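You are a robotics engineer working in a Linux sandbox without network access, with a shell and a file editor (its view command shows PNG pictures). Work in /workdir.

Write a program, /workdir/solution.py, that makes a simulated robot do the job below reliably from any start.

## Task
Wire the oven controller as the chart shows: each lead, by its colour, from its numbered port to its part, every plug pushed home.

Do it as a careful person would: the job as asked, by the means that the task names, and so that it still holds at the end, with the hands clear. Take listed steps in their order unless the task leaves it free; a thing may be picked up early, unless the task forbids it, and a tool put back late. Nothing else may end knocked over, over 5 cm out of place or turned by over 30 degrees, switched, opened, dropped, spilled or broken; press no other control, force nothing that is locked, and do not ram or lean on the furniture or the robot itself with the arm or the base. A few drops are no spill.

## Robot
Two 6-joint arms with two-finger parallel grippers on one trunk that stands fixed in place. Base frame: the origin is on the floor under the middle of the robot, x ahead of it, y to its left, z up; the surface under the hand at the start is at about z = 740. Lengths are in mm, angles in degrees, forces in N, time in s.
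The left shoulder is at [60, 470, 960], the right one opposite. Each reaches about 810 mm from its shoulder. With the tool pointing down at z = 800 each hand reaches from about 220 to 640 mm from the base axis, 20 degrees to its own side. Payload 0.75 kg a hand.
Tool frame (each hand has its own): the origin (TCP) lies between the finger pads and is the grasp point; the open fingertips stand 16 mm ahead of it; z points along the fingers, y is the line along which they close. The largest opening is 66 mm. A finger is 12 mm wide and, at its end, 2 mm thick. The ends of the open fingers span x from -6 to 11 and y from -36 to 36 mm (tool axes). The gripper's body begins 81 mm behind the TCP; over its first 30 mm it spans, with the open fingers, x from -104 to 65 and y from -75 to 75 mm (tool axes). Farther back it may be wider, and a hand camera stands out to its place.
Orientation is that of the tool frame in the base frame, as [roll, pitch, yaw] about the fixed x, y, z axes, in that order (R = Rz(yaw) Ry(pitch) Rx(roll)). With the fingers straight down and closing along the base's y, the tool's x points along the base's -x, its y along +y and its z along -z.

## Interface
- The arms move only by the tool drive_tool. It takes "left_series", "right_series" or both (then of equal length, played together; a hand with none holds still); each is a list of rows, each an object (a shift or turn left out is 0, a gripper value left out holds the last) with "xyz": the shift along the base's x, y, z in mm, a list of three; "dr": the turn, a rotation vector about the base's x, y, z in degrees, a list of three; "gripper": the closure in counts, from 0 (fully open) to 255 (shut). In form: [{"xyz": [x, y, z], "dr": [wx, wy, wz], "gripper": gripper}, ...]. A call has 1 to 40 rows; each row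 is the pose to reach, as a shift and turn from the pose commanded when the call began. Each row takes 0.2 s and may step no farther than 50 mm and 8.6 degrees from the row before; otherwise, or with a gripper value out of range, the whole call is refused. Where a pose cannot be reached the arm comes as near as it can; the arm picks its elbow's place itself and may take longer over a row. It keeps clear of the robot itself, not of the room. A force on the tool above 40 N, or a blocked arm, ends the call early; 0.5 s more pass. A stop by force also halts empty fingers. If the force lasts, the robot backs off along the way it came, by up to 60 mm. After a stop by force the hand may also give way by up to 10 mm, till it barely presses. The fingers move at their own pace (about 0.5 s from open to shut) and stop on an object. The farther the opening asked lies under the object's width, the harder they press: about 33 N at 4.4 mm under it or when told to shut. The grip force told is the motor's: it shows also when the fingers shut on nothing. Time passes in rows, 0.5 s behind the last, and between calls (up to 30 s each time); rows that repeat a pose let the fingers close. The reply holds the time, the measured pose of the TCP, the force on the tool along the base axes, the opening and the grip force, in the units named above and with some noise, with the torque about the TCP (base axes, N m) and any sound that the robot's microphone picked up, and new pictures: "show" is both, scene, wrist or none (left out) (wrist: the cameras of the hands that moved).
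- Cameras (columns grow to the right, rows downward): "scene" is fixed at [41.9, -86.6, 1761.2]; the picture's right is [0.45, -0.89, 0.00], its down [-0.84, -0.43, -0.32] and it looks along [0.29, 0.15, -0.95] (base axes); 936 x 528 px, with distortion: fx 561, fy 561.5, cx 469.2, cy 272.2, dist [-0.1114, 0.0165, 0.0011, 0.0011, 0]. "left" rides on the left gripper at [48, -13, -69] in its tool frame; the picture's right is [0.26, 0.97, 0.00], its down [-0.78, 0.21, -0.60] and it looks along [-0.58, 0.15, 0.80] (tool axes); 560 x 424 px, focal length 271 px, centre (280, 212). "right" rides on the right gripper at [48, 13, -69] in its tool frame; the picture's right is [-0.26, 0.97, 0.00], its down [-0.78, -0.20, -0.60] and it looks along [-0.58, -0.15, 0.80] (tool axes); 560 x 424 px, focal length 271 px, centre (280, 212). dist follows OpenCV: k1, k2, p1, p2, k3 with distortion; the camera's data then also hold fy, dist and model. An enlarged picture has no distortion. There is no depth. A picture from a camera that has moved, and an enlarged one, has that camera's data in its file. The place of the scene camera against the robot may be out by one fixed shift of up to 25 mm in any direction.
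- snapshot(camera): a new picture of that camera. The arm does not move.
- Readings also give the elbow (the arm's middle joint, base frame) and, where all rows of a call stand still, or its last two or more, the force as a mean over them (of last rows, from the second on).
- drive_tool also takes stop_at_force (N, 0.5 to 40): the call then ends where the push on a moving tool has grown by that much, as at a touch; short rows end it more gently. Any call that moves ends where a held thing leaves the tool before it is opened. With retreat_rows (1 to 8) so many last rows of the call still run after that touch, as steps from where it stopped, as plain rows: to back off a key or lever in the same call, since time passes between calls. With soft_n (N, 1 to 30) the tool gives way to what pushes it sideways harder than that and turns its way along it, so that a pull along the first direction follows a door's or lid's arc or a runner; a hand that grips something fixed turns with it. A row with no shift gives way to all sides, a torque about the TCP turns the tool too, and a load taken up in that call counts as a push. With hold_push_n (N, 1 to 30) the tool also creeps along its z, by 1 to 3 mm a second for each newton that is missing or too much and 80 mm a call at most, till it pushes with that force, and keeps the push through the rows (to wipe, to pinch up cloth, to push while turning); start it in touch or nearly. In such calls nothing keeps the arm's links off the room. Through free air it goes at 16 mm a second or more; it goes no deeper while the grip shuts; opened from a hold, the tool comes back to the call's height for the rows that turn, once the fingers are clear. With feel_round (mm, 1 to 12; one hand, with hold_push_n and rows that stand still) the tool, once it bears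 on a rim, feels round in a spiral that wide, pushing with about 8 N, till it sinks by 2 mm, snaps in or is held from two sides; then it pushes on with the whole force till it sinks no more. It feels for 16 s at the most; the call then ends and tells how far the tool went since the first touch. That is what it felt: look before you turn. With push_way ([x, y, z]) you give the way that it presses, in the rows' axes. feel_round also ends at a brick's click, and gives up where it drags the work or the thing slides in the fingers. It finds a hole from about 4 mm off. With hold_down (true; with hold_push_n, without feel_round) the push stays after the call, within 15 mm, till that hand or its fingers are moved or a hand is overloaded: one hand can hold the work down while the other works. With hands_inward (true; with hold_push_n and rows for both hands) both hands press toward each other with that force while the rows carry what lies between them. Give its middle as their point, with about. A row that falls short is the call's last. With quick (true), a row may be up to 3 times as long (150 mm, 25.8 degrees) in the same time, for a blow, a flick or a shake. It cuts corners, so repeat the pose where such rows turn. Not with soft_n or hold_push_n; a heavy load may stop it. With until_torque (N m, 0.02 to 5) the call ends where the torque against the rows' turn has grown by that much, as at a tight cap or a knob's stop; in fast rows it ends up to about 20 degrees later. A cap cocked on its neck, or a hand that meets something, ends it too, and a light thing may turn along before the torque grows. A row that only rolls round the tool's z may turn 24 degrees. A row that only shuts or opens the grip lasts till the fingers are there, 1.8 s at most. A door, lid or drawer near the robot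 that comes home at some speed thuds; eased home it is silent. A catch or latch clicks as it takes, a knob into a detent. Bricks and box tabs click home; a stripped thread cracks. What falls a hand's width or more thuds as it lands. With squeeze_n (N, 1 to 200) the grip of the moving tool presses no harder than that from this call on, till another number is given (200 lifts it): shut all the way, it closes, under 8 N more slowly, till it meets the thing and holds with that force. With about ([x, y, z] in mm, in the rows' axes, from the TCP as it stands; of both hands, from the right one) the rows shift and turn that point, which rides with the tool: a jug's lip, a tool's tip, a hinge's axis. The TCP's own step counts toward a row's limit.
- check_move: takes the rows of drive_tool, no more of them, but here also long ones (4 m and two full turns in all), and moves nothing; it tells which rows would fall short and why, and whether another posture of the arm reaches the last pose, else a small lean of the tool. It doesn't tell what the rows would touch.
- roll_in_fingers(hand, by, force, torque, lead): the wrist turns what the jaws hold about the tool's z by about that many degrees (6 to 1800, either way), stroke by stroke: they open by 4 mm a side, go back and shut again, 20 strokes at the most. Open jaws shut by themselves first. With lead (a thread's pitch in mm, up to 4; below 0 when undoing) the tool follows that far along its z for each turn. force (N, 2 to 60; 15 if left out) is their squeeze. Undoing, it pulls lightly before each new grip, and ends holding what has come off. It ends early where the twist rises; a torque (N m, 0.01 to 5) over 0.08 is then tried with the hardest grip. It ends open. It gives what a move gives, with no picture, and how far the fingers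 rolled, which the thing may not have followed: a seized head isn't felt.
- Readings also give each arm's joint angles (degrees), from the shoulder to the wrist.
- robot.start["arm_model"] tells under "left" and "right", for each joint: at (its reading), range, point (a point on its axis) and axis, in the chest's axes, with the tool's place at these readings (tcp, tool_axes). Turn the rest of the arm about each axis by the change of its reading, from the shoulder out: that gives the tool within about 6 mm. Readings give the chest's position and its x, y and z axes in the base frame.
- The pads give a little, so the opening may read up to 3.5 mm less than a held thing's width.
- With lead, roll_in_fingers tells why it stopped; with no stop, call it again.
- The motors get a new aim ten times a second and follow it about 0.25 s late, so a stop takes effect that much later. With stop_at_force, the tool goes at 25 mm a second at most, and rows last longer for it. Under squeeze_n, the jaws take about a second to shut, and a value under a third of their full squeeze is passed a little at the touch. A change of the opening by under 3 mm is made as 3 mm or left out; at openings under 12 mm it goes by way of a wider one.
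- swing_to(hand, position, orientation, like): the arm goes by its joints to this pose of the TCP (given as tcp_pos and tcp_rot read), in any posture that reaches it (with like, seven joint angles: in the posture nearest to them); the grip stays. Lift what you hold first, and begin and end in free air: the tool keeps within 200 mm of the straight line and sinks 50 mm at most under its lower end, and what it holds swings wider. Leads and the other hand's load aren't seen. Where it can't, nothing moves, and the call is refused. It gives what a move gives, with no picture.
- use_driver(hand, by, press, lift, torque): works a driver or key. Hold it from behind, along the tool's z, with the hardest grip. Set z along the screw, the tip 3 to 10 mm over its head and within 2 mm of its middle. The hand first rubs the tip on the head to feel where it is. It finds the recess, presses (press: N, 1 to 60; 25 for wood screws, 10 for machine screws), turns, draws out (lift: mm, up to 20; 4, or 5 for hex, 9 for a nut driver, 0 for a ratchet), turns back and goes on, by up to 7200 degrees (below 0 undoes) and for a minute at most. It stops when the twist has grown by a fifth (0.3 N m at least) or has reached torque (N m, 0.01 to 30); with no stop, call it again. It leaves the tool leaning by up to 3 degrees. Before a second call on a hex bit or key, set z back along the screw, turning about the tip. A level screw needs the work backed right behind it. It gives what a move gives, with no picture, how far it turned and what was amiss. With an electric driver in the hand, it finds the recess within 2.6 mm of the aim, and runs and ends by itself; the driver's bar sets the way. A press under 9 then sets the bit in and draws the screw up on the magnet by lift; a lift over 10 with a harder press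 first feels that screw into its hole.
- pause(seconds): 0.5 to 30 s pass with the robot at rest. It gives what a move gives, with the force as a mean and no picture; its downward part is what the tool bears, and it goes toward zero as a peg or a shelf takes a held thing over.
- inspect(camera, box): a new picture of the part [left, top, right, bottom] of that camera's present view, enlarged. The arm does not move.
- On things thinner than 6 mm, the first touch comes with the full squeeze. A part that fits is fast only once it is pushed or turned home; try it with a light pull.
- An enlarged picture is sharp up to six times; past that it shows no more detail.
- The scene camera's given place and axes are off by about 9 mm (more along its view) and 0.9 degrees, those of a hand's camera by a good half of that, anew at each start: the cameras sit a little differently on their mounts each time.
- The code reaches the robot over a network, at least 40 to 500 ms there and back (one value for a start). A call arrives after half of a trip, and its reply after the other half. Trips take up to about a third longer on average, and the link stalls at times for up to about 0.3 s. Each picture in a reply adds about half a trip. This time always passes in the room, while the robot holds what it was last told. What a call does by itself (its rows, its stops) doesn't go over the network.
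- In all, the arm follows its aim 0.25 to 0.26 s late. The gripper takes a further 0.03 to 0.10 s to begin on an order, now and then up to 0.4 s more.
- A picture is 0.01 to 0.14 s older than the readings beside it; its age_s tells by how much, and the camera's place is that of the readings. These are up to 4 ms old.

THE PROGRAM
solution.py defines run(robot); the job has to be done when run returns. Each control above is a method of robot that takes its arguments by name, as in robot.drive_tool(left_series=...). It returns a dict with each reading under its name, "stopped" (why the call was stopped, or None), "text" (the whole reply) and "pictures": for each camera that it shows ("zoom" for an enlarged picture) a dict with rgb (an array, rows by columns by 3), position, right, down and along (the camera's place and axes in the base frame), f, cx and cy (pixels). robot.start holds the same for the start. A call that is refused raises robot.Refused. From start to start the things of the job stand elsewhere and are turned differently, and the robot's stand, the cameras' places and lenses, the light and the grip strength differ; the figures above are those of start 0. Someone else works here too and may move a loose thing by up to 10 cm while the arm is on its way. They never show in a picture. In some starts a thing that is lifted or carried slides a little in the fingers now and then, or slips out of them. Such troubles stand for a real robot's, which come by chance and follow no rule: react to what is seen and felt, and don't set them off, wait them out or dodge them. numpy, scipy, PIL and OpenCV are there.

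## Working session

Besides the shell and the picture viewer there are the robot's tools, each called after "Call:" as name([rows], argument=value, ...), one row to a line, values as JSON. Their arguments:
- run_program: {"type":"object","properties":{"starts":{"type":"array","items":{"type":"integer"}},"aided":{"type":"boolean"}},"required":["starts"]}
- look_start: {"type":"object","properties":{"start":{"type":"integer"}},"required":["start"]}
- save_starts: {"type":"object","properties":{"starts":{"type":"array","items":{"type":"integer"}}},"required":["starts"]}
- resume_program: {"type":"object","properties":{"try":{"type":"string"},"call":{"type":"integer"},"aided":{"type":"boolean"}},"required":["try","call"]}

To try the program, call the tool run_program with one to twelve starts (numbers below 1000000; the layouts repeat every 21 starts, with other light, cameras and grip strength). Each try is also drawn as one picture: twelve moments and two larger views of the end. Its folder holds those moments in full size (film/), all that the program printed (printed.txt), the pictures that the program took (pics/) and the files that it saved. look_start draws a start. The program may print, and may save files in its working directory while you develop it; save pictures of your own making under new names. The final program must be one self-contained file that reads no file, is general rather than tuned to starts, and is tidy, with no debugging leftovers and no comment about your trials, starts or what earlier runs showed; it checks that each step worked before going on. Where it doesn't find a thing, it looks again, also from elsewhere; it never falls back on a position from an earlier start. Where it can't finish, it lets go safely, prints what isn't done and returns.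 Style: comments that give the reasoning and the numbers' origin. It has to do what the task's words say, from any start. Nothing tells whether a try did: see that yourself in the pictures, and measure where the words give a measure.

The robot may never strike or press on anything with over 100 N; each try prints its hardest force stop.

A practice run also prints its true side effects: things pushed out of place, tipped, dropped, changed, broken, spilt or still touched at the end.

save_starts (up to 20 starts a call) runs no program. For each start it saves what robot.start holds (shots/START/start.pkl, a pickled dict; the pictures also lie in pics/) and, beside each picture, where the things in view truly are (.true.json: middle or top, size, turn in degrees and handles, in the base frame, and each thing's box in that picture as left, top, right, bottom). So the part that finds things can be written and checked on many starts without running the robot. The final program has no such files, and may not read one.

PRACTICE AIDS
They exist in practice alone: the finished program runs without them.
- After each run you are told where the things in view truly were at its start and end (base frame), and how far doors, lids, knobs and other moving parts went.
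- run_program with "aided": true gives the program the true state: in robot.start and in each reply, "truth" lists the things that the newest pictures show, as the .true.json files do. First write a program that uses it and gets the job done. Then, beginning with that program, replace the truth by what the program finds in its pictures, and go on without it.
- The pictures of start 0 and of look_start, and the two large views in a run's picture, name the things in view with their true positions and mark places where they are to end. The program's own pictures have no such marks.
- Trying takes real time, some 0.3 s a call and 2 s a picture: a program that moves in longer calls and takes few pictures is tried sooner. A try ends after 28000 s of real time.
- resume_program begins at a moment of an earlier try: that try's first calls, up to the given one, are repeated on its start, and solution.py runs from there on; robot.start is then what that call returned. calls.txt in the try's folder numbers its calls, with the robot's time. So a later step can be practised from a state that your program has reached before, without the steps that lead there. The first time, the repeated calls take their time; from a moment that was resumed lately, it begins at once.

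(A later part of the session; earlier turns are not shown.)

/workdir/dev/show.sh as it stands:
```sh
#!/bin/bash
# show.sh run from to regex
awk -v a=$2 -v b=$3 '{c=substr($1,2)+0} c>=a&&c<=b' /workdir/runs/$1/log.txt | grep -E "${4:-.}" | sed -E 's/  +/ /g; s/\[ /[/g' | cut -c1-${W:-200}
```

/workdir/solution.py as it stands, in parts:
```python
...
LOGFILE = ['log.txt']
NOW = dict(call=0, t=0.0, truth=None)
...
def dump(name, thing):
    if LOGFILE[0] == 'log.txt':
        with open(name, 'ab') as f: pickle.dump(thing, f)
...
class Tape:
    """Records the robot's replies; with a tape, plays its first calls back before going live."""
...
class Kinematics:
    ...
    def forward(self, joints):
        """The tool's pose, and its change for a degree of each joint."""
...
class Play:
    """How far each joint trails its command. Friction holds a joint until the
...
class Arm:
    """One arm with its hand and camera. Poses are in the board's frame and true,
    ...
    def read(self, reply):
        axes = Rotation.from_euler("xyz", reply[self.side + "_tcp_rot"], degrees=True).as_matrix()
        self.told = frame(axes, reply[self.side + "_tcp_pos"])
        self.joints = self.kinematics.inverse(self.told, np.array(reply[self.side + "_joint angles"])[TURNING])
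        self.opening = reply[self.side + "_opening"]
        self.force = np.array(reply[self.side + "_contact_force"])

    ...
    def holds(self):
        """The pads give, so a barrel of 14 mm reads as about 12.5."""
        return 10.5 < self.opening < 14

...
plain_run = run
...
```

View /workdir/tmp/m.png

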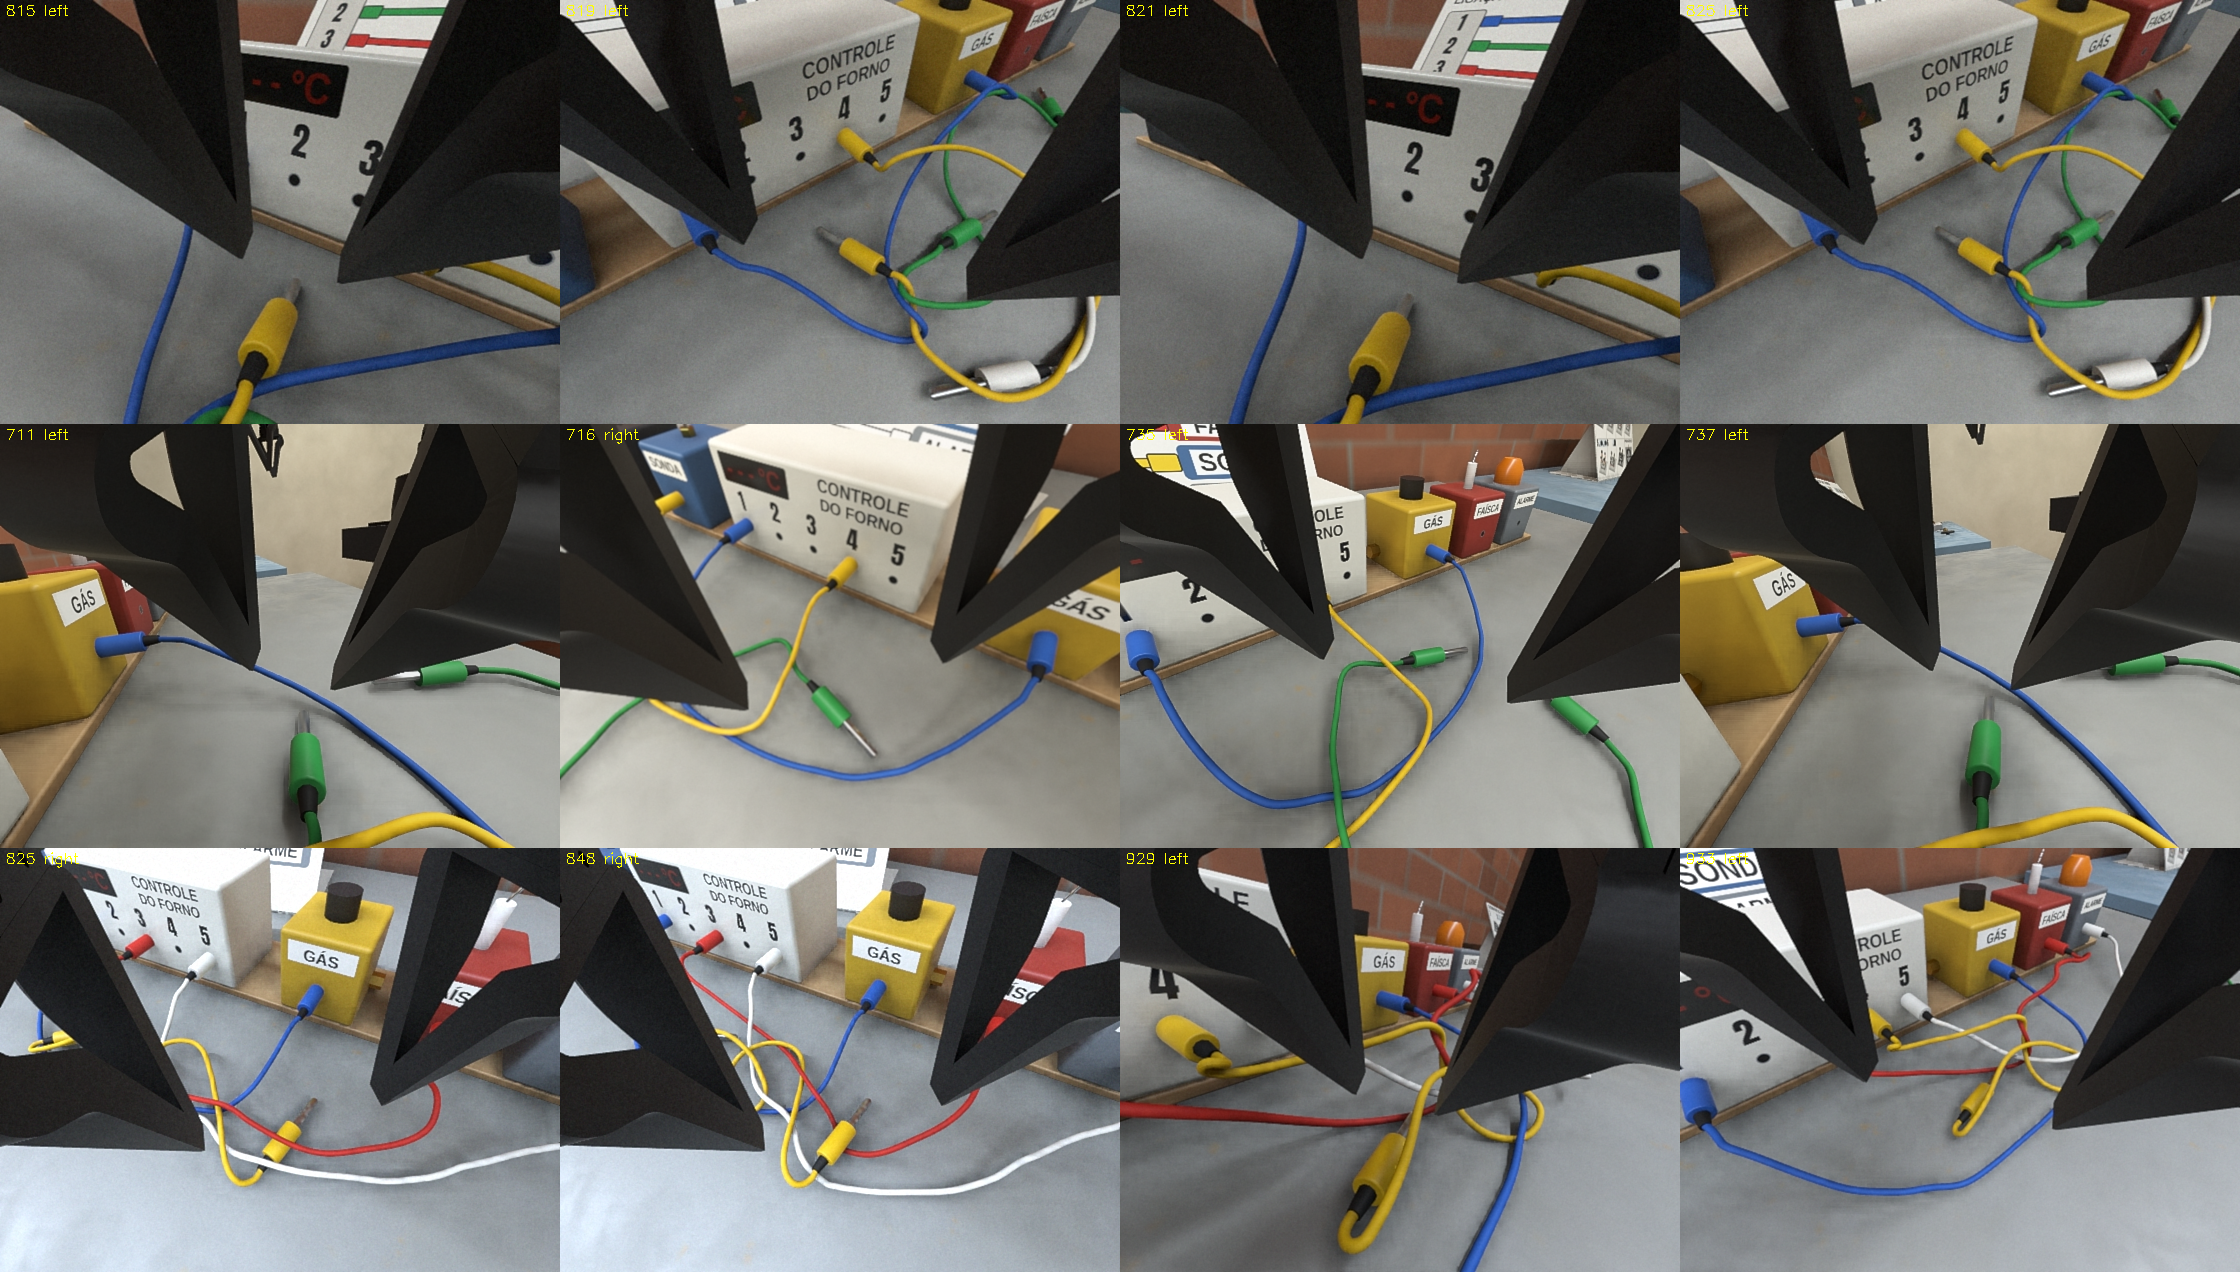

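```bash
cd /workdir && for s in 54 56 59 60; do echo == $s; grep -E "hover|TROUBLE" runs/022_start$s/log.txt | grep -B1 -A1 TROUBLE | grep -v "^--" | cut -c1-150; done; echo; cat runs/02[02]_*/log.txt | grep hover | sed -E 's/.*hover \[ *//; s/\]//' | python3 -c "
import sys,numpy as np
A=np.array([l.split() for l in sys.stdin],float); np.set_printoptions(suppress=True,precision=2,linewidth=200)
print(len(A)); print(np.percentile(A,[0.5,2,10,50,90,98,99.5],axis=0))"; W=170 dev/show.sh 022_start56 733 746 "send|blob|hover|cords|grasp"; W=170 dev/show.sh 022_start60 760 780 "send|blob|hover|cords|grasp"
```

```text
== 54
[815 1026s] hover [ 0.98  2.46  0.52 -0.64  3.5 ] 31 0.31
[817 1028s] TROUBLE the yellow plug is not under the hand
[821 1036s] hover [-2.2   0.12  1.37  0.84  0.85] 19 0.2
[823 1038s] TROUBLE the yellow plug is not under the hand
[827 1046s] hover [-0.41  3.32  4.3  -4.67 -9.9 ] 81 0.82
== 56
[559 775s] hover [-0.52  0.66  0.3   0.64 -6.94] 87 0.86
[567 786s] TROUBLE the fingers closed to 9.4 mm, not on the red barrel
[573 795s] hover [-0.26  0.42  0.16  0.27 -5.87] 91 0.92
[711 978s] hover [-1.74 -1.26 -1.51 -1.36 -0.1 ] 36 0.37
[713 980s] TROUBLE the green plug is not under the hand
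[727 1015s] hover [-3.16 -2.22 -0.82  4.08  2.61] 39 0.39
[729 1017s] TROUBLE the green plug is not under the hand
[737 1037s] hover [ 1.37 -2.19 -2.3   4.87 -7.12] 89 0.92
[745 1048s] TROUBLE the fingers closed to 0.0 mm, not on the green barrel
[759 1083s] hover [ 4.65 -0.99 -4.67 -1.01 -1.8 ] 84 0.85
== 59
[827 1139s] hover [ 0.28 -0.16 -0.63 -0.34 -0.58] 73 0.74
[846 1165s] TROUBLE the right hand was held back
[850 1171s] hover [-1.29 -2.16  7.01  0.68 -4.82] 82 0.83
[866 1192s] TROUBLE the right hand was held back
[870 1198s] hover [ 0.29 -2.56  5.4  -1.32  5.87] 78 0.79
[929 1270s] hover [-6.45 -1.49  6.93 -6.2  -2.87] 43 0.44
[931 1273s] TROUBLE the yellow plug is not under the hand
[935 1278s] hover [-3.29 -1.47  4.15 -6.52 -0.57] 41 0.41
[937 1280s] TROUBLE the yellow plug is not under the hand
[944 1293s] hover [ 0.01 -0.41 -1.08  0.23 -1.63] 84 0.83
[1139 1555s] hover [-0.39 -1.46  2.06 -6.63  1.87] 34 0.34
[1141 1558s] TROUBLE the yellow plug is not under the hand
[1145 1562s] hover [-5.6  -1.41  6.37 -6.08 -3.9 ] 50 0.52
== 60
[763 968s] hover [ -2.71   0.33   5.39   2.22 -12.27] 65 0.67
[771 977s] TROUBLE the fingers closed to 0.0 mm, not on the yellow barrel
[777 984s] hover [-1.41 -1.56 -0.64  1.07 -0.3 ] 27 0.27
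[779 986s] TROUBLE the yellow plug is not under the hand
[783 991s] hover [-1.24 -1.49  7.71  1.2  -7.24] 80 0.82

727
[[ -3.48  -2.17  -3.8   -6.32 -12.31  34.63   0.36]
 [ -1.91  -1.44  -3.24  -4.33  -8.63  52.6    0.6 ]
 [ -0.58  -0.64  -2.33  -1.27  -3.62  77.6    0.8 ]
 [  0.16  -0.02  -0.76   0.1   -0.97  86.     0.87]
 [  1.46   0.67   0.83   1.92   0.2   95.     0.95]
 [  2.71   1.18   2.61   4.06   2.75  98.48   0.98]
 [  3.52   2.35   6.22   5.03   5.07 100.     0.99]]
[733 1030s] send right 13 [-212.63 -591.4 217.26] q [-21. -8. 119. 1. 71. -1.] lag [0.11 -0.26 -0.02 -0.32 -0.28 0.75] F [-8.9 4.6 -2.6] 65.9 
[734 1033s] send left 13 [-166.6 -8.29 112.28] q [56. 38. 75. -2. 53. 2.] lag [-0.4 0.05 -1.82 1.19 0.49 -1.07] F [-10.7 14.9 -0.4] 65.9 
[735 1033s] blob green [-107.71 -92.64 -110.52] 1.7 [-2.03 0.55 -1.16 0.32 -2.6 ] 86 0.85
[736 1037s] send left 11 [-109.21 -82.98 68.67] q [50. 57. 50. 19. 50. -72.] lag [-0.5 1.98 -5.99 0.22 3.28 0.69] F [-14.6 16.5 3.4] 28.1 
[737 1037s] hover [1.37 -2.19 -2.3 4.87 -7.12] 89 0.92
[737 1037s] cords True 0 2 86.7 27.44
[738 1038s] send left 1 [-109.03 -83.3 68.83] q [50. 57. 50. 19. 50. -72.] lag [-0.49 1.93 -5.82 0.17 3.28 0.68] F [-11.7 13.9 4.3] 0.0 
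[739 1040s] send left 4 [-108.2 -88.22 31.06] q [51. 62. 47. 17. 48. -65.] lag [-0.24 1.5 -4.93 0.06 2.44 0.5 ] F [-14.7 16.2 4.9] 0.0 
[740 1041s] send left 1 [-105.41 -87.99 34.05] q [51. 62. 47. 17. 48. -65.] lag [-0.04 1.54 -4.46 0.15 2.15 0.4 ] F [8.9 -10.6 1.3] 28.1 
[741 1042s] send left 2 [-108.29 -87.29 34.42] q [51. 61. 48. 17. 47. -65.] lag [-0.05 -0.88 -3.4 0.29 1.81 0.14] F [14.3 -16.1 -4.8] 28.1 
[742 1043s] send left 2 [-102.98 -89.19 34.36] q [51. 61. 50. 18. 44. -66.] lag [0.45 3.35 -4.48 -0.37 3.48 1.03] F [9.2 -6.6 14.7] 27.3 
[743 1044s] send left 1 [-109.5 -89.08 23.3 ] q [52. 62. 50. 18. 44. -66.] lag [0.03 2.47 -4.62 -0.41 3.4 0.95] F [4.5 -3.5 8.3] 0.0 
[743 1044s] at grasp [-0.83 -0.45 0.19 1.45 -0.45 4.67] 28.0 0.0
[744 1046s] send left 1 [-107.79 -88.96 25.18] q [51. 62. 50. 18. 44. -66.] lag [0.12 2.7 -4.8 -0.34 3.73 0.94] F [2.3 -2.9 0.3] 21.8 
[745 1048s] send left 4 [-111.76 -83.06 66.06] q [51. 56. 53. 17. 46. -65.] lag [-0.48 -1.4 -4.42 0.38 2.65 0.21] F [-1.6 2.3 -6.8] 21.8 
[746 1053s] send left 22 [-205.45 454.54 232.35] q [-0. -12. 120. -2. 72. 1.] lag [0.27 -0.7 -1.46 0.35 -0.17 0.57] F [-0.8 -0.5 -9.1] 21.8 
[760 966s] send left 3 [-162.71 4.41 118.03] q [50. 36. 74. 4. 69. 3.] lag [-0.08 0.14 -0.87 -0.5 0.4 0.48] F [-13. 14.7 -1.2] 65.7 
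[761 966s] blob yellow [-148.69 -12.59 -52.87] 1.63 [-0.55 0.82 0.57 4.86 5.81] 64 0.63
[761 966s] blob yellow [-4.79 -57.15 -175.91] 0.92 [-1.81 2.38 0.27 2.08 1.84] 24 0.28
[761 966s] blob yellow [-172.2 17.48 127.69] 1.12 [2.35 -1.29 -0.11 -5.54 0.15] 19 0.24
[761 966s] blob yellow [-137.16 -66.75 43.96] 0.92 [1.11 0.63 -0.26 4.43 0.33] 19 0.2
[761 966s] blob white [-114.65 -124.32 31.96] 0.93 [0.38 -2.64 0.12 -2.62 -0. ] 42 0.42
[762 968s] send left 5 [-152.14 -9.24 63.64] q [50. 34. 93. 3. 32. 7.] lag [0.2 0.06 -0.08 -0.8 0.18 0.6 ] F [3.1 -2.7 4.7] 27.7 
[763 968s] hover [-2.71 0.33 5.39 2.22 -12.27] 65 0.67
[763 968s] cords True 2 -6 308.62 226.78
[764 969s] send left 1 [-152.13 -9.02 63.46] q [50. 34. 93. 2. 32. 7.] lag [0.12 0.06 -0.13 -0.26 0.2 0.16] F [3.5 -1.5 4.6] 0.0 
[765 971s] send left 4 [-153.79 -12.09 34.04] q [51. 38. 93. -0. 29. 12.] lag [0.24 0.2 -0.38 -0.88 -0. 0.88] F [-0.4 2.5 4.5] 0.0 
[766 972s] send left 1 [-154.1 -12.19 33.73] q [51. 38. 93. -0. 29. 12.] lag [0.22 0.19 -0.43 -0.92 0.08 0.71] F [0.2 -0.3 4.7] 28.1 
[767 973s] send left 2 [-148.51 -11.04 33. ] q [50. 38. 93. 1. 29. 11.] lag [-0.07 0.12 -0.9 -0.82 -0.19 0.71] F [-9.6 10.7 4.4] 28.1 
[768 974s] send left 2 [-147.92 -13.63 27.29] q [50. 39. 93. 0. 27. 11.] lag [0.12 0.87 -0. -0.96 -0.18 0.84] F [-0.5 -0.5 12.8] 28.1 
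[769 975s] send left 1 [-149.64 -11.89 20.71] q [51. 40. 93. 0. 27. 11.] lag [0.11 0.22 -0.19 -1.03 0.15 0.95] F [2.5 -4.2 5.2] 0.0 
[769 975s] at grasp [-0.27 -0.15 -0.18 -0.39 -1.76 1.88] 28.0 0.0
[770 976s] send left 1 [-149.29 -11.32 20.06] q [51. 40. 93. -0. 27. 12.] lag [0.08 0.15 -0.21 -0.43 0.18 0.47] F [-1.4 0.2 6. ] 21.8 
[771 977s] send left 3 [-151.3 -8.73 67.7 ] q [50. 33. 94. 0. 31. 11.] lag [0.08 -1.83 -0.73 -0.7 0.67 0.88] F [7.8 -8.4 -6.4] 22.1 
[772 979s] send left 8 [-221.77 -12.99 197.31] q [56. 28. 74. 4. 78. 3.] lag [0.36 0.26 -1.01 -0.5 0.35 0.06] F [-10.3 16.1 -4.3] 66.0 
[773 979s] blob yellow [-132.3 2.47 -59.7 ] 1.65 [0.01 -0.44 0.08 -5.55 2.11] 76 0.74
[773 979s] blob yellow [-154.51 33.58 138.33] 1.15 [0.38 2.25 -0.14 -0.13 -0.04] 25 0.27
[773 979s] blob white [-114.91 -116.18 41.49] 0.91 [0.78 -2.02 -0.13 4.48 -1.29] 34 0.33
[774 981s] send left 4 [-150.8 19.1 120.54] q [48. 36. 75. 4. 69. 3.] lag [-0.27 0.14 -0.99 -0.32 -0.16 0.01] F [-11.2 13.4 -0.5] 66.0 
[775 981s] blob yellow [-133.18 0.61 -56.91] 1.61 [-0.64 -0.32 0.19 -2.22 0.05] 49 0.49
[775 981s] blob white [-6.74 -114.22 -157.01] 0.92 [-1.81 0.28 0.19 6.12 0.38] 24 0.26
[776 984s] send left 7 [-133.95 6.04 66.86] q [44. 33. 97. 23. 28. -33.] lag [-0.08 0.2 0.04 -0.75 -0.51 0.79] F [3.1 -4.6 4.9] 28.1 
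[777 984s] hover [-1.41 -1.56 -0.64 1.07 -0.3 ] 27 0.27
[778 985s] send left 1 [-134.62 5.86 66.24] q [44. 33. 97. 23. 28. -33.] lag [-0.1 0.2 -0.07 -0.74 -0.38 0.69] F [1.5 -3.2 4.3] 28.1 
[779 986s] send left 3 [-137.36 14.08 108.32] q [43. 27. 98. 20. 33. -30.] lag [0.13 -2.21 -0.95 -1.17 0.14 1.16] F [-3.2 1.6 -8.9] 28.1 
[780 988s] send left 8 [-147. 20.92 119.38] q [47. 35. 76. 3. 68. 3.] lag [0.28 0.3 -1.22 -0.57 0.51 0.6 ] F [-13.7 14.4 -0.7] 66.0 
```

```bash
cd /workdir && cat src/b_fitting.py; sed -n 1,120p src/c_models.py
```

```text
# ---------------------------------------------------------------- pictures


def tone(rgb):
    """Brightness and two hue values as logarithms, so that exposure and colour
    cast only add a constant. The 12 keeps the grain of dark pixels down."""
    r, g, b = np.moveaxis(np.log(np.asarray(rgb, np.float32) + 12), -1, 0)
    return np.stack([(r + g + b) / 3, r - g, g - b], -1)


def sample(image, uv):
    """Image values at sub-pixel places."""
    flat = np.float32(uv).reshape(-1, uv.shape[-2], 2)
    values = cv2.remap(image, flat[..., 0], flat[..., 1], cv2.INTER_LINEAR,
                       borderMode=cv2.BORDER_REPLICATE)
    return values.reshape(uv.shape[:-1] + image.shape[2:])


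class View:
    """A picture with its lens. free marks the pixels that no finger hides."""

    def __init__(self, picture):
        self.f = float(picture["f"])
        self.centre = np.array([picture["cx"], picture["cy"]], float)
        rgb = picture["rgb"]
        if "dist" in picture:
            lens = np.array([[self.f, 0, self.centre[0]],
                             [0, picture.get("fy", self.f), self.centre[1]], [0, 0, 1]])
            square = lens.copy()
            square[1, 1] = self.f
            rgb = cv2.undistort(rgb, lens, np.array(picture["dist"], float), None, square)
        self.rgb = rgb.astype(np.float32)
        self.size = np.array(rgb.shape[1::-1])
        self.free = np.ones(rgb.shape[:2], np.float32)
        axes = np.column_stack([picture["right"], picture["down"], picture["along"]])
        self.told = frame(axes, picture["position"])

    def pixels(self, camera, points):
        seen = (np.asarray(points, float) - camera[:3, 3]) @ camera[:3, :3]
        return self.project(seen)

    def project(self, seen):
        return self.centre + self.f * seen[..., :2] / np.maximum(seen[..., 2:], 1e-3)

    def pixels_for(self, camera, changes, points):
        """The points' pixels for each of many changes of the camera's pose."""
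        eyes, axes = camera[:3, 3] + changes[:, 3:], turn(changes[:, :3]) @ camera[:3, :3]
        return np.clip(self.project((points - eyes[:, None]) @ axes), -9, 9999)

    def rays(self, camera, uv):
        flat = (np.asarray(uv, float) - self.centre) / self.f
        return np.concatenate([flat, np.ones_like(flat[..., :1])], -1) @ camera[:3, :3].T

    def shows(self, uv):
        inside = ((uv > 2) & (uv < self.size - 3)).all(-1)
        return inside & (sample(self.free, np.clip(uv, -9, 9999)) > 0.5)

    def tones(self):
        """Tone of each pixel against the grey that fills most of a picture: the table."""
        tones = tone(self.rgb)
        some = tones[::4, ::4][self.free[::4, ::4] > 0.5]
        grey = some[(np.hypot(some[:, 1], some[:, 2]) < 0.22) & (some[:, 0] > 4.2)]
        return tones - np.median(grey if len(grey) > 50 else some, axis=0)


class Outline:
    """Points on a thing's visible edges, each with the edge's direction, the way
    out of the thing, and how the colour changes that way (zero: unknown)."""

    def __init__(self):
        self.pieces = []

    def add(self, points, along, outward, step=(0, 0, 0), keep=True):
        columns = [np.broadcast_to(np.array(c, float), points.shape)
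                   for c in (points, along, outward, unit(step))]
        self.pieces.append(np.stack(columns)[:, np.broadcast_to(keep, len(points))])

    def arrays(self):
        return np.concatenate(self.pieces, axis=1)


def find_edges(view, uv, normals, steps, reach):
    """Offset along each normal to the best edge within reach pixels, and its strength."""
    t = np.arange(-reach - 1, reach + 1.01, 0.5)
    line = uv[:, None] + t[:, None] * normals[:, None]
    sideways = normals[:, None, ::-1] * [1, -1]
    profile = sum(sample(view.rgb, line + k * sideways) for k in (-1, 0, 1)) / 3
    slope = profile[:, 2:] - profile[:, :-2]
    strength = np.where(steps.any(1)[:, None], (slope * steps[:, None]).sum(2),
                        np.linalg.norm(slope, axis=2))
    before, here, after, t = strength[:, :-2], strength[:, 1:-1], strength[:, 2:], t[2:-2]
    peaks = np.where((here >= before) & (here > after), here, 0)
    best = np.argmax(peaks * np.exp(-0.5 * (t / (0.8 * reach + 0.5)) ** 2), axis=1)
    at = np.arange(len(uv)), best
    bend = np.minimum(before[at] - 2 * here[at] + after[at], -1e-6)
    return t[best] + np.clip(0.25 * (before[at] - after[at]) / bend, -0.5, 0.5), peaks[at]


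class Fit:
    """Lays a model's outline on the edges of pictures from one camera pose.

    outline(eye) gives the model's edges as seen from eye, camera(x) the camera's
    pose in the model's frame for unknowns x, which are 0 with covariance prior
    beforehand. The search narrows through reaches (pixels). Afterwards x and
    covariance hold the result, found the count of points that lie on an edge,
    and share their part of all that should show."""

    NOISE = 0.6  # pixels; edges scatter by 0.2, but neighbours err alike

    def __init__(self, views, outline, camera, prior, reaches, start=None):
        self.x = np.zeros(len(prior)) if start is None else np.array(start, float)
        self.covariance, self.found, self.share = prior, 0, 0.0
        belief = np.linalg.inv(prior)
        for reach in reaches:
            eye = camera(self.x)
            others = [camera(self.x + 0.01 * e) for e in np.eye(len(prior))]
            model = outline(eye[:3, 3])
            measured = [self.measure(view, model, eye, others, reach) for view in views]
            slopes, offsets, trust = (np.concatenate(m) for m in zip(*measured))
            if len(offsets) < 6:
                return
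            change = np.zeros(len(prior))
            for width in np.geomspace(reach, max(reach / 4, 1.0), 6):
                weight = trust / (1 + ((offsets - slopes @ change) / width) ** 2) ** 2
                weight /= max(self.NOISE, 0.15 * reach) ** 2
                information = slopes.T @ (weight[:, None] * slopes) + belief
                change = np.linalg.solve(information, slopes.T @ (weight * offsets) - belief @ self.x)
            self.x = self.x + change
        on_edge = (np.abs(offsets - slopes @ change) < 1.0) & (trust > 0.3)
        self.covariance = np.linalg.inv(information)
        self.found, self.share = int(on_edge.sum()), float(on_edge.mean())

    @staticmethod
    def measure(view, model, eye, others, reach):
        points, along, outward, steps = model[:, view.shows(view.pixels(eye, model[0]))]
        if not len(points):
            return np.zeros((0, len(others))), np.zeros(0), np.zeros(0)
        uv = view.pixels(eye, points)
        normals = unit(view.pixels(eye, points + 0.1 * along) - uv)[:, ::-1] * [1, -1]
        normals *= np.sign(((view.pixels(eye, points + 0.1 * outward) - uv) * normals).sum(1))[:, None]
        offsets, strength = find_edges(view, uv, normals, steps, reach)
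        slopes = np.stack([((view.pixels(o, points) - uv) * normals).sum(1) for o in others], 1)
        # Grain alone makes slopes of up to 4 grey levels a pixel.
        return slopes / 0.01, offsets, np.clip(strength / 4 - 1, 0, 1)


def search(score, spread, rounds, seed=0):
    """Best x of score(many x), by drawing ever closer round the best so far."""
    random = np.random.default_rng(seed)
    best = np.zeros((1, len(spread)))
    for scale, count in rounds:
        drawn = best[random.integers(len(best), size=count)]
        x = np.vstack([best, drawn + random.normal(size=drawn.shape) * spread * scale])
        scores = np.concatenate([score(part) for part in np.array_split(x, 1 + len(x) // 500)])
        order = np.argsort(-scores)
        best = x[order[:max(3, int(25 * scale))]]
    return best[0], scores[order[0]]


# ---------------------------------------------------------------- the board
# All work is laid out in the board's frame: the origin is on the table under
# port 3, x runs into the board, y to the left, z up. The sizes are measured
# from enlarged pictures; where the board stands is found anew on each run.

SOCKET_Z, SOCKET_RADIUS = 40.0, 3.6
PLATE_TOP, PLATE_ENDS, ROUNDING = 8.0, (-461.0, 382.0), 4.7
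LABEL_Z = (63.9, 82.2)
DISPLAY = (20.8, 94.3, 79.3, 103.1)
KNOBS = {"SONDA": 160.0, "GAS": 115.0, "FAISCA": 148.0, "ALARME": 135.0}  # tops of what stands on the boxes
# name: middle y, width, depth, top, label width, colour (the table being grey 115)
BOXES = {
    "FONTE": (310.0, 99.6, 80.5, 89.4, 58.3, (40, 42, 46)),
    "SONDA": (185.0, 69.8, 80.5, 89.4, 58.3, (45, 80, 130)),
    "controller": (0.0, 210.0, 90.3, 109.4, 0, (150, 150, 150)),
    "GAS": (-195.0, 74.9, 80.5, 89.4, 58.3, (140, 115, 25)),
    "FAISCA": (-300.0, 69.8, 80.5, 89.4, 58.3, (120, 35, 35)),
    "ALARME": (-395.0, 69.8, 80.5, 89.4, 58.3, (85, 92, 105)),
}
PARTS = [name for name in BOXES if name != "controller"]
SOCKETS = {f"port {n}": 40.0 * (3 - n) for n in range(1, 6)}
SOCKETS.update({name: BOXES[name][0] for name in PARTS})
CORNERS = np.array([[[0, y - w / 2, PLATE_TOP], [depth, y + w / 2, top]]
                    for y, w, depth, top, _, _ in BOXES.values()])
LIGHTER, DARKER, LESS_BROWN = (1, 1, 1), (-1, -1, -1), (0, 0.4, 1)
X, Y, Z = np.eye(3)


def clear_of_boxes(points, eye):
    """Which points no box hides from eye."""
    way = (eye - points)[:, None] + 1e-9
    near = (CORNERS[:, 0] + 1.5 - points[:, None]) / way
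    far = (CORNERS[:, 1] - 1.5 - points[:, None]) / way
    enters, leaves = np.minimum(near, far).max(2), np.maximum(near, far).min(2)
    return ~((leaves > enters) & (leaves > 0)).any(1)


def board_outline(eye, empty=tuple(SOCKETS)):
    """Empty sockets, labels, the display, the plate's foot and the boxes' silhouettes."""
    outline = Outline()
    angle = np.linspace(0, 2 * np.pi, 16, endpoint=False)
    ring = np.outer(np.cos(angle), Y) + np.outer(np.sin(angle), Z)
    for name in empty:
        middle = np.array([0, SOCKETS[name], SOCKET_Z])
        outline.add(middle + SOCKET_RADIUS * ring, np.cross(X, ring), ring, LIGHTER)
    labels = [(y - w / 2, y + w / 2, *LABEL_Z, DARKER) for y, _, _, _, w, _ in BOXES.values() if w]
    for y0, y1, z0, z1, step in labels + [(*DISPLAY, LIGHTER)]:
        for z, out in ((z0, -Z), (z1, Z)):
            outline.add(spaced([0, y0, z], [0, y1, z], 12), Y, out, step)
        for y, out in ((y0, -Y), (y1, Y)):
            outline.add(spaced([0, y, z0], [0, y, z1], 6), Z, out, step)
    foot = spaced([0.5, PLATE_ENDS[0], 0.8], [0.5, PLATE_ENDS[1], 0.8], 100)
    outline.add(foot, Y, -X - Z, LESS_BROWN)
    # A rounded edge shows where the line of sight grazes it.
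    for core in CORNERS + [[ROUNDING], [-ROUNDING]]:
        for axis, along in enumerate((X, Y, Z)):
            for ends in ((0, 0), (0, 1), (1, 0), (1, 1)):
                pick = np.insert(ends, axis, 0)
                start = core[pick, range(3)]
                length = core[1, axis] - core[0, axis]
                out = (2 * pick - 1) * (1 - along)
                grazing = unit(np.cross(along, start - eye))
                grazing *= np.sign(grazing @ out)
                if (grazing * out > -1e-9).all():
                    edge = spaced(start, start + length * along, int(length / 9))
                    outline.add(edge + ROUNDING * grazing, along, grazing)
    model = outline.arrays()
    return model[:, clear_of_boxes(model[0], eye)]


def board_patches(eye):
    """Points on the board's faces with their tones, for a first rough match."""
    points, colours = [], []

    def patch(low, high, colour, pitch=9.0):
        grid = [spaced(a, b, max(1, int((b - a) / pitch))) for a, b in zip(low, high)]
        grid = np.stack(np.meshgrid(*grid), -1).reshape(-1, 3)
        points.append(grid)
        colours.append(np.tile(colour, (len(grid), 1)))

    for (low, high), (y, _, _, top, label, colour) in zip(CORNERS, BOXES.values()):
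        patch(low, [0, high[1], 53 if label else 30], colour)
        patch([0, low[1], top], high, 1.25 * np.array(colour), 14)
        if label:
            patch([0, y - label / 2, LABEL_Z[0]], [0, y + label / 2, LABEL_Z[1]], (130, 130, 130), 6)
    patch([0, DISPLAY[0], DISPLAY[2]], [0, DISPLAY[1], DISPLAY[3]], (40, 35, 35), 7)
    patch([0, PLATE_ENDS[0], 5], [0, PLATE_ENDS[1], 5], (125, 98, 70))
    patch([-22, PLATE_ENDS[0], 0], [-22, PLATE_ENDS[1], 0], (115, 115, 115))
    for (left, _), (_, right) in zip(CORNERS, CORNERS[1:]):
        patch([0, right[1], PLATE_TOP], [30, left[1], PLATE_TOP], (110, 85, 60), 7)
    points, colours = np.vstack(points), np.vstack(colours)
    seen = clear_of_boxes(points, eye)
    return points[seen], tone(colours[seen]) - tone([115, 115, 115])


def likeness(tones, expected, width=0.25):
    """1 where tones match, falling to 0; brightness counts half, as shading changes it."""
    return np.exp(-0.5 * (((tones - expected) * [0.5, 1, 1]) ** 2).sum(-1) / width ** 2)


# ---------------------------------------------------------------- a plug
# Its frame: the origin in the middle of the coloured barrel, x along the pin.
# Barrel 14 by 28 mm, pin 30 mm, black sleeve 10 mm.

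BARREL_RADIUS, BARREL_HALF = 7.0, 13.9
PIN_RADIUS, PIN_TIP = 3.1, 43.5
SLEEVE_END, SLEEVE_RADII = -24.0, (3.0, 3.85)
HOME = PIN_TIP - BARREL_HALF  # the tip's depth when the barrel meets the face
# colour: its two hue values against the table's grey (medians of some 40 plugs each)
HUES = {"red": (1.0, 0.07), "green": (-0.75, 0.55), "blue": (-0.4, -0.56), "yellow": (0.18, 1.1)}
COLOURS = [*HUES, "white"]
# colour: how red, green and blue change from the barrel to something grey
FADING = {"red": (-2, 1, 1), "green": (1, -1.6, 0.4), "blue": (1, 0.3, -1.5),
          "yellow": (-0.7, -0.6, 1.3), "white": DARKER}


def lying(plug):
    """This pose laid flat on the table."""
    return pose(np.r_[plug[:2, 3], BARREL_RADIUS], heading_of(plug))
```

```bash
cd /workdir && nproc && free -g | head -2 && cat src/a_geometry.py | sed -n 1,90p && cat lib0.py && cp solution.py tmp/sol_022.py && cat > dev/play_data.py <<'EOF'
# replays a run and records what Play is told, plus the hover / held calls
import sys,pickle,os
run=sys.argv[1]
exec(open('tmp/sol_022.py').read())
LOGFILE[0]='/dev/null'
D=[]
go0=Arm.go; send0=Arm.send; learn0=Play.learn
cur={}
def send(self,aims,opening=None):
    cur['arm']=self
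    r=send0(self,aims,opening)
    if r['stopped'] or 'out of reach' in r['text']: D.append(dict(kind='stop',call=NOW['call'],side=self.side,joints=self.joints,told=self.told,aim=self.aim,text=r['text']))
    return r
def learn(self,ways,lags,travel):
    a=cur['arm']
    import inspect
    callers=[f.function for f in inspect.stack(0)[2:5]]
    D.append(dict(kind='learn',call=NOW['call'],side=a.side,ways=ways,lags=lags,travel=travel,slopes=a.kinematics.forward(a.joints)[1],joints=a.joints,holds=a.holds(),callers=callers,state=self.state.copy(),force=a.force))
    learn0(self,ways,lags,travel)
Arm.send=send; Play.learn=learn
try: plain_run(Tape(None,f'runs/{run}/tape.pkl'))
except TapeEnd as e: print(run,e)
pickle.dump(D,open(f'tmp/play_{run}.pkl','wb')); print(run,len(D),NOW['call'])
EOF
(ls runs | grep ^022 | OMP_NUM_THREADS=1 OPENBLAS_NUM_THREADS=1 timeout 560 xargs -P $(nproc) -n1 python3 dev/play_data.py) 2>&1 | grep -v "^Trying" | tail -30
```

```text
2
               total        used        free      shared  buff/cache   available
Mem:               3           0           3           0           0           3
from collections import Counter, namedtuple
from contextlib import suppress
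from itertools import permutations, product

import cv2
import numpy as np
from scipy.spatial.transform import Rotation

# ---------------------------------------------------------------- poses
# A pose is a 4 x 4 matrix. A small change of pose is six numbers: a rotation
# vector in degrees and a shift in mm.


def unit(v):
    v = np.asarray(v, float)
    return v / (np.linalg.norm(v, axis=-1, keepdims=True) + 1e-12)


def turn(rotvec):
    return Rotation.from_rotvec(np.array(rotvec, float), degrees=True).as_matrix()


def pose(position=(0, 0, 0), heading=0.0, pitch=0.0, roll=0.0):
    """Pose whose x axis has this heading and points up by pitch."""
    T = np.eye(4)
    T[:3, :3] = Rotation.from_euler("xyz", [roll, -pitch, heading], degrees=True).as_matrix()
    T[:3, 3] = position
    return T


def frame(axes, position):
    """Pose from axes (columns) that may be a little out of square."""
    u, _, vt = np.linalg.svd(np.array(axes, float))
    T = pose(position)
    T[:3, :3] = u @ vt
    return T


def inv(T):
    return np.linalg.inv(T)


def carry(T, points):
    return np.asarray(points, float) @ T[:3, :3].T + T[:3, 3]


def nudge(T, change):
    """T turned about its own origin and shifted, in its parent's axes."""
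    moved = T.copy()
    moved[:3, :3] = turn(change[:3]) @ T[:3, :3]
    moved[:3, 3] += change[3:]
    return moved


def shifted(T, shift):
    return pose(shift) @ T


def gap(goal, T):
    """The change that nudges T onto goal."""
    rotvec = Rotation.from_matrix(goal[:3, :3] @ T[:3, :3].T).as_rotvec(degrees=True)
    return np.r_[rotvec, goal[:3, 3] - T[:3, 3]]


def apart(A, B):
    return np.linalg.norm(A[:3, 3] - B[:3, 3])


def heading_of(T):
    return np.degrees(np.arctan2(T[..., 1, 0], T[..., 0, 0]))


def flat(T):
    """x, y and heading, for one pose or many."""
    return np.stack([T[..., 0, 3], T[..., 1, 3], heading_of(T)], -1)


def pitch_of(T):
    return np.degrees(np.arcsin(np.clip(T[2, 0], -1, 1)))


def wrapped(angle):
    return (angle + 180) % 360 - 180


def spaced(a, b, count):
    """Points evenly spread between a and b, without the ends."""
    return np.linspace(np.array(a, float), np.array(b, float), count + 2)[1:-1]


import numpy as np, cv2, pickle
from scipy.spatial.transform import Rotation as Rot

def rpy(r): return Rot.from_euler('xyz', r, degrees=True).as_matrix()
def tool_R(yaw=0., lean=0.):
    # fingers down, leaning forward by lean, heading yaw
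    return Rot.from_euler('z', yaw, degrees=True).as_matrix() @ Rot.from_euler('y', -lean, degrees=True).as_matrix() @ np.diag([-1., 1., -1.])
class Bot:
    def __init__(s, robot):
        s.r = robot; s.last = robot.start; s.log=[]
    def pose(s, h):
        return np.array(s.last[h+'_tcp_pos'], float), rpy(s.last[h+'_tcp_rot'])
    def keep(s, rep, tag=''):
        if 'left_tcp_pos' in rep: s.last = rep
        s.log.append((tag, rep))
        return rep
    def rel(s, h, d=(0,0,0), w=(0,0,0), g=None, step=35., extra=1, **kw):
        d=np.array(d,float); w=np.array(w,float)
        n=int(max(1, np.ceil(np.linalg.norm(d)/step), np.ceil(np.linalg.norm(w)/7)))
        rows=[{'xyz':list(d*min(i,n)/n),'dr':list(w*min(i,n)/n)} for i in range(1,n+1+extra)]
        if g is not None:
            for r in rows: r['gripper']=g
        rep=s.r.drive_tool(**{h+'_series':rows}, **kw)
        s.keep(rep)
        p,R=s.pose(h)
        s.say(h,'rel',d.round(1),w.round(1),'->',p,rep[h+'_tcp_rot'],'F',rep[h+'_contact_force'],'op',rep[h+'_opening'],rep[h+'_grasp_force'],rep['stopped'],'t',rep['time_s'])
        return rep
    def to(s, h, p, R=None, **kw):
        p0,R0=s.pose(h)
        w=np.zeros(3) if R is None else Rot.from_matrix(R@R0.T).as_rotvec(degrees=True)
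        return s.rel(h, np.array(p)-p0, w, **kw)
    def save(s):
        pickle.dump(s.log, open('log.pkl','wb'))
    def say(s,*a):
        with open('log.txt','a') as f: print(*a,file=f)
def stream(fn):
    import pickle,glob
    out=[]
    for part in sorted(glob.glob(fn.replace('tape.pkl','tape*.pkl'))):
        with open(part,'rb') as f:
            while True:
                try: out.append(pickle.load(f))
                except EOFError: break
    return out
<function run at 0x7f81b8f99f80> end
<function run at 0x7f81b8f99f80> 0 0
<function run at 0x7fc8b6e95f80> end
<function run at 0x7fc8b6e95f80> 0 0
<function run at 0x7f62b1875f80> end
<function run at 0x7f62b1875f80> 0 0
<function run at 0x7f6d2c6fdf80> end
<function run at 0x7f6d2c6fdf80> 0 0
<function run at 0x7f768fe95f80> end
<function run at 0x7f768fe95f80> 0 0
<function run at 0x7fc089e95f80> end
<function run at 0x7fc089e95f80> 0 0
<function run at 0x7f85f4c79f80> end
<function run at 0x7f85f4c79f80> 0 0
<function run at 0x7f3dbc58df80> end
<function run at 0x7f3dbc58df80> 0 0
<function run at 0x7f5bade95f80> end
<function run at 0x7f5bade95f80> 0 0
<function run at 0x7fb68ce3df80> end
<function run at 0x7fb68ce3df80> 0 0
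<function run at 0x7f00bd83df80> end
<function run at 0x7f00bd83df80> 0 0
<function run at 0x7f0304469f80> end
<function run at 0x7f0304469f80> 0 0
```

```bash
cd /workdir && sed -i 's/^run=sys.argv\[1\]/RUN=sys.argv[1]/; s/runs\/{run}/runs\/{RUN}/; s/play_{run}/play_{RUN}/; s/print(run,/print(RUN,/g' dev/play_data.py && (ls runs | grep ^022 | OMP_NUM_THREADS=1 OPENBLAS_NUM_THREADS=1 timeout 3000 xargs -P 2 -n1 python3 dev/play_data.py) 2>&1 | grep -v "^Trying" | tail -30
```

```text
All ten plugs are home.
022_start54 649 1213
All ten plugs are home.
022_start56 729 1327
All ten plugs are home.
022_start60 564 1058
All ten plugs are home.
022_start59 669 1212
All ten plugs are home.
022_start63 439 898
Not done: no plug is known to be home in port 2, FONTE.
022_start61 598 1119
All ten plugs are home.
022_start64 492 950
All ten plugs are home.
022_start65 380 820
All ten plugs are home.
022_start68 484 904
All ten plugs are home.
022_start70 410 877
All ten plugs are home.
022_start71 430 863
All ten plugs are home.
022_start79 386 870
```

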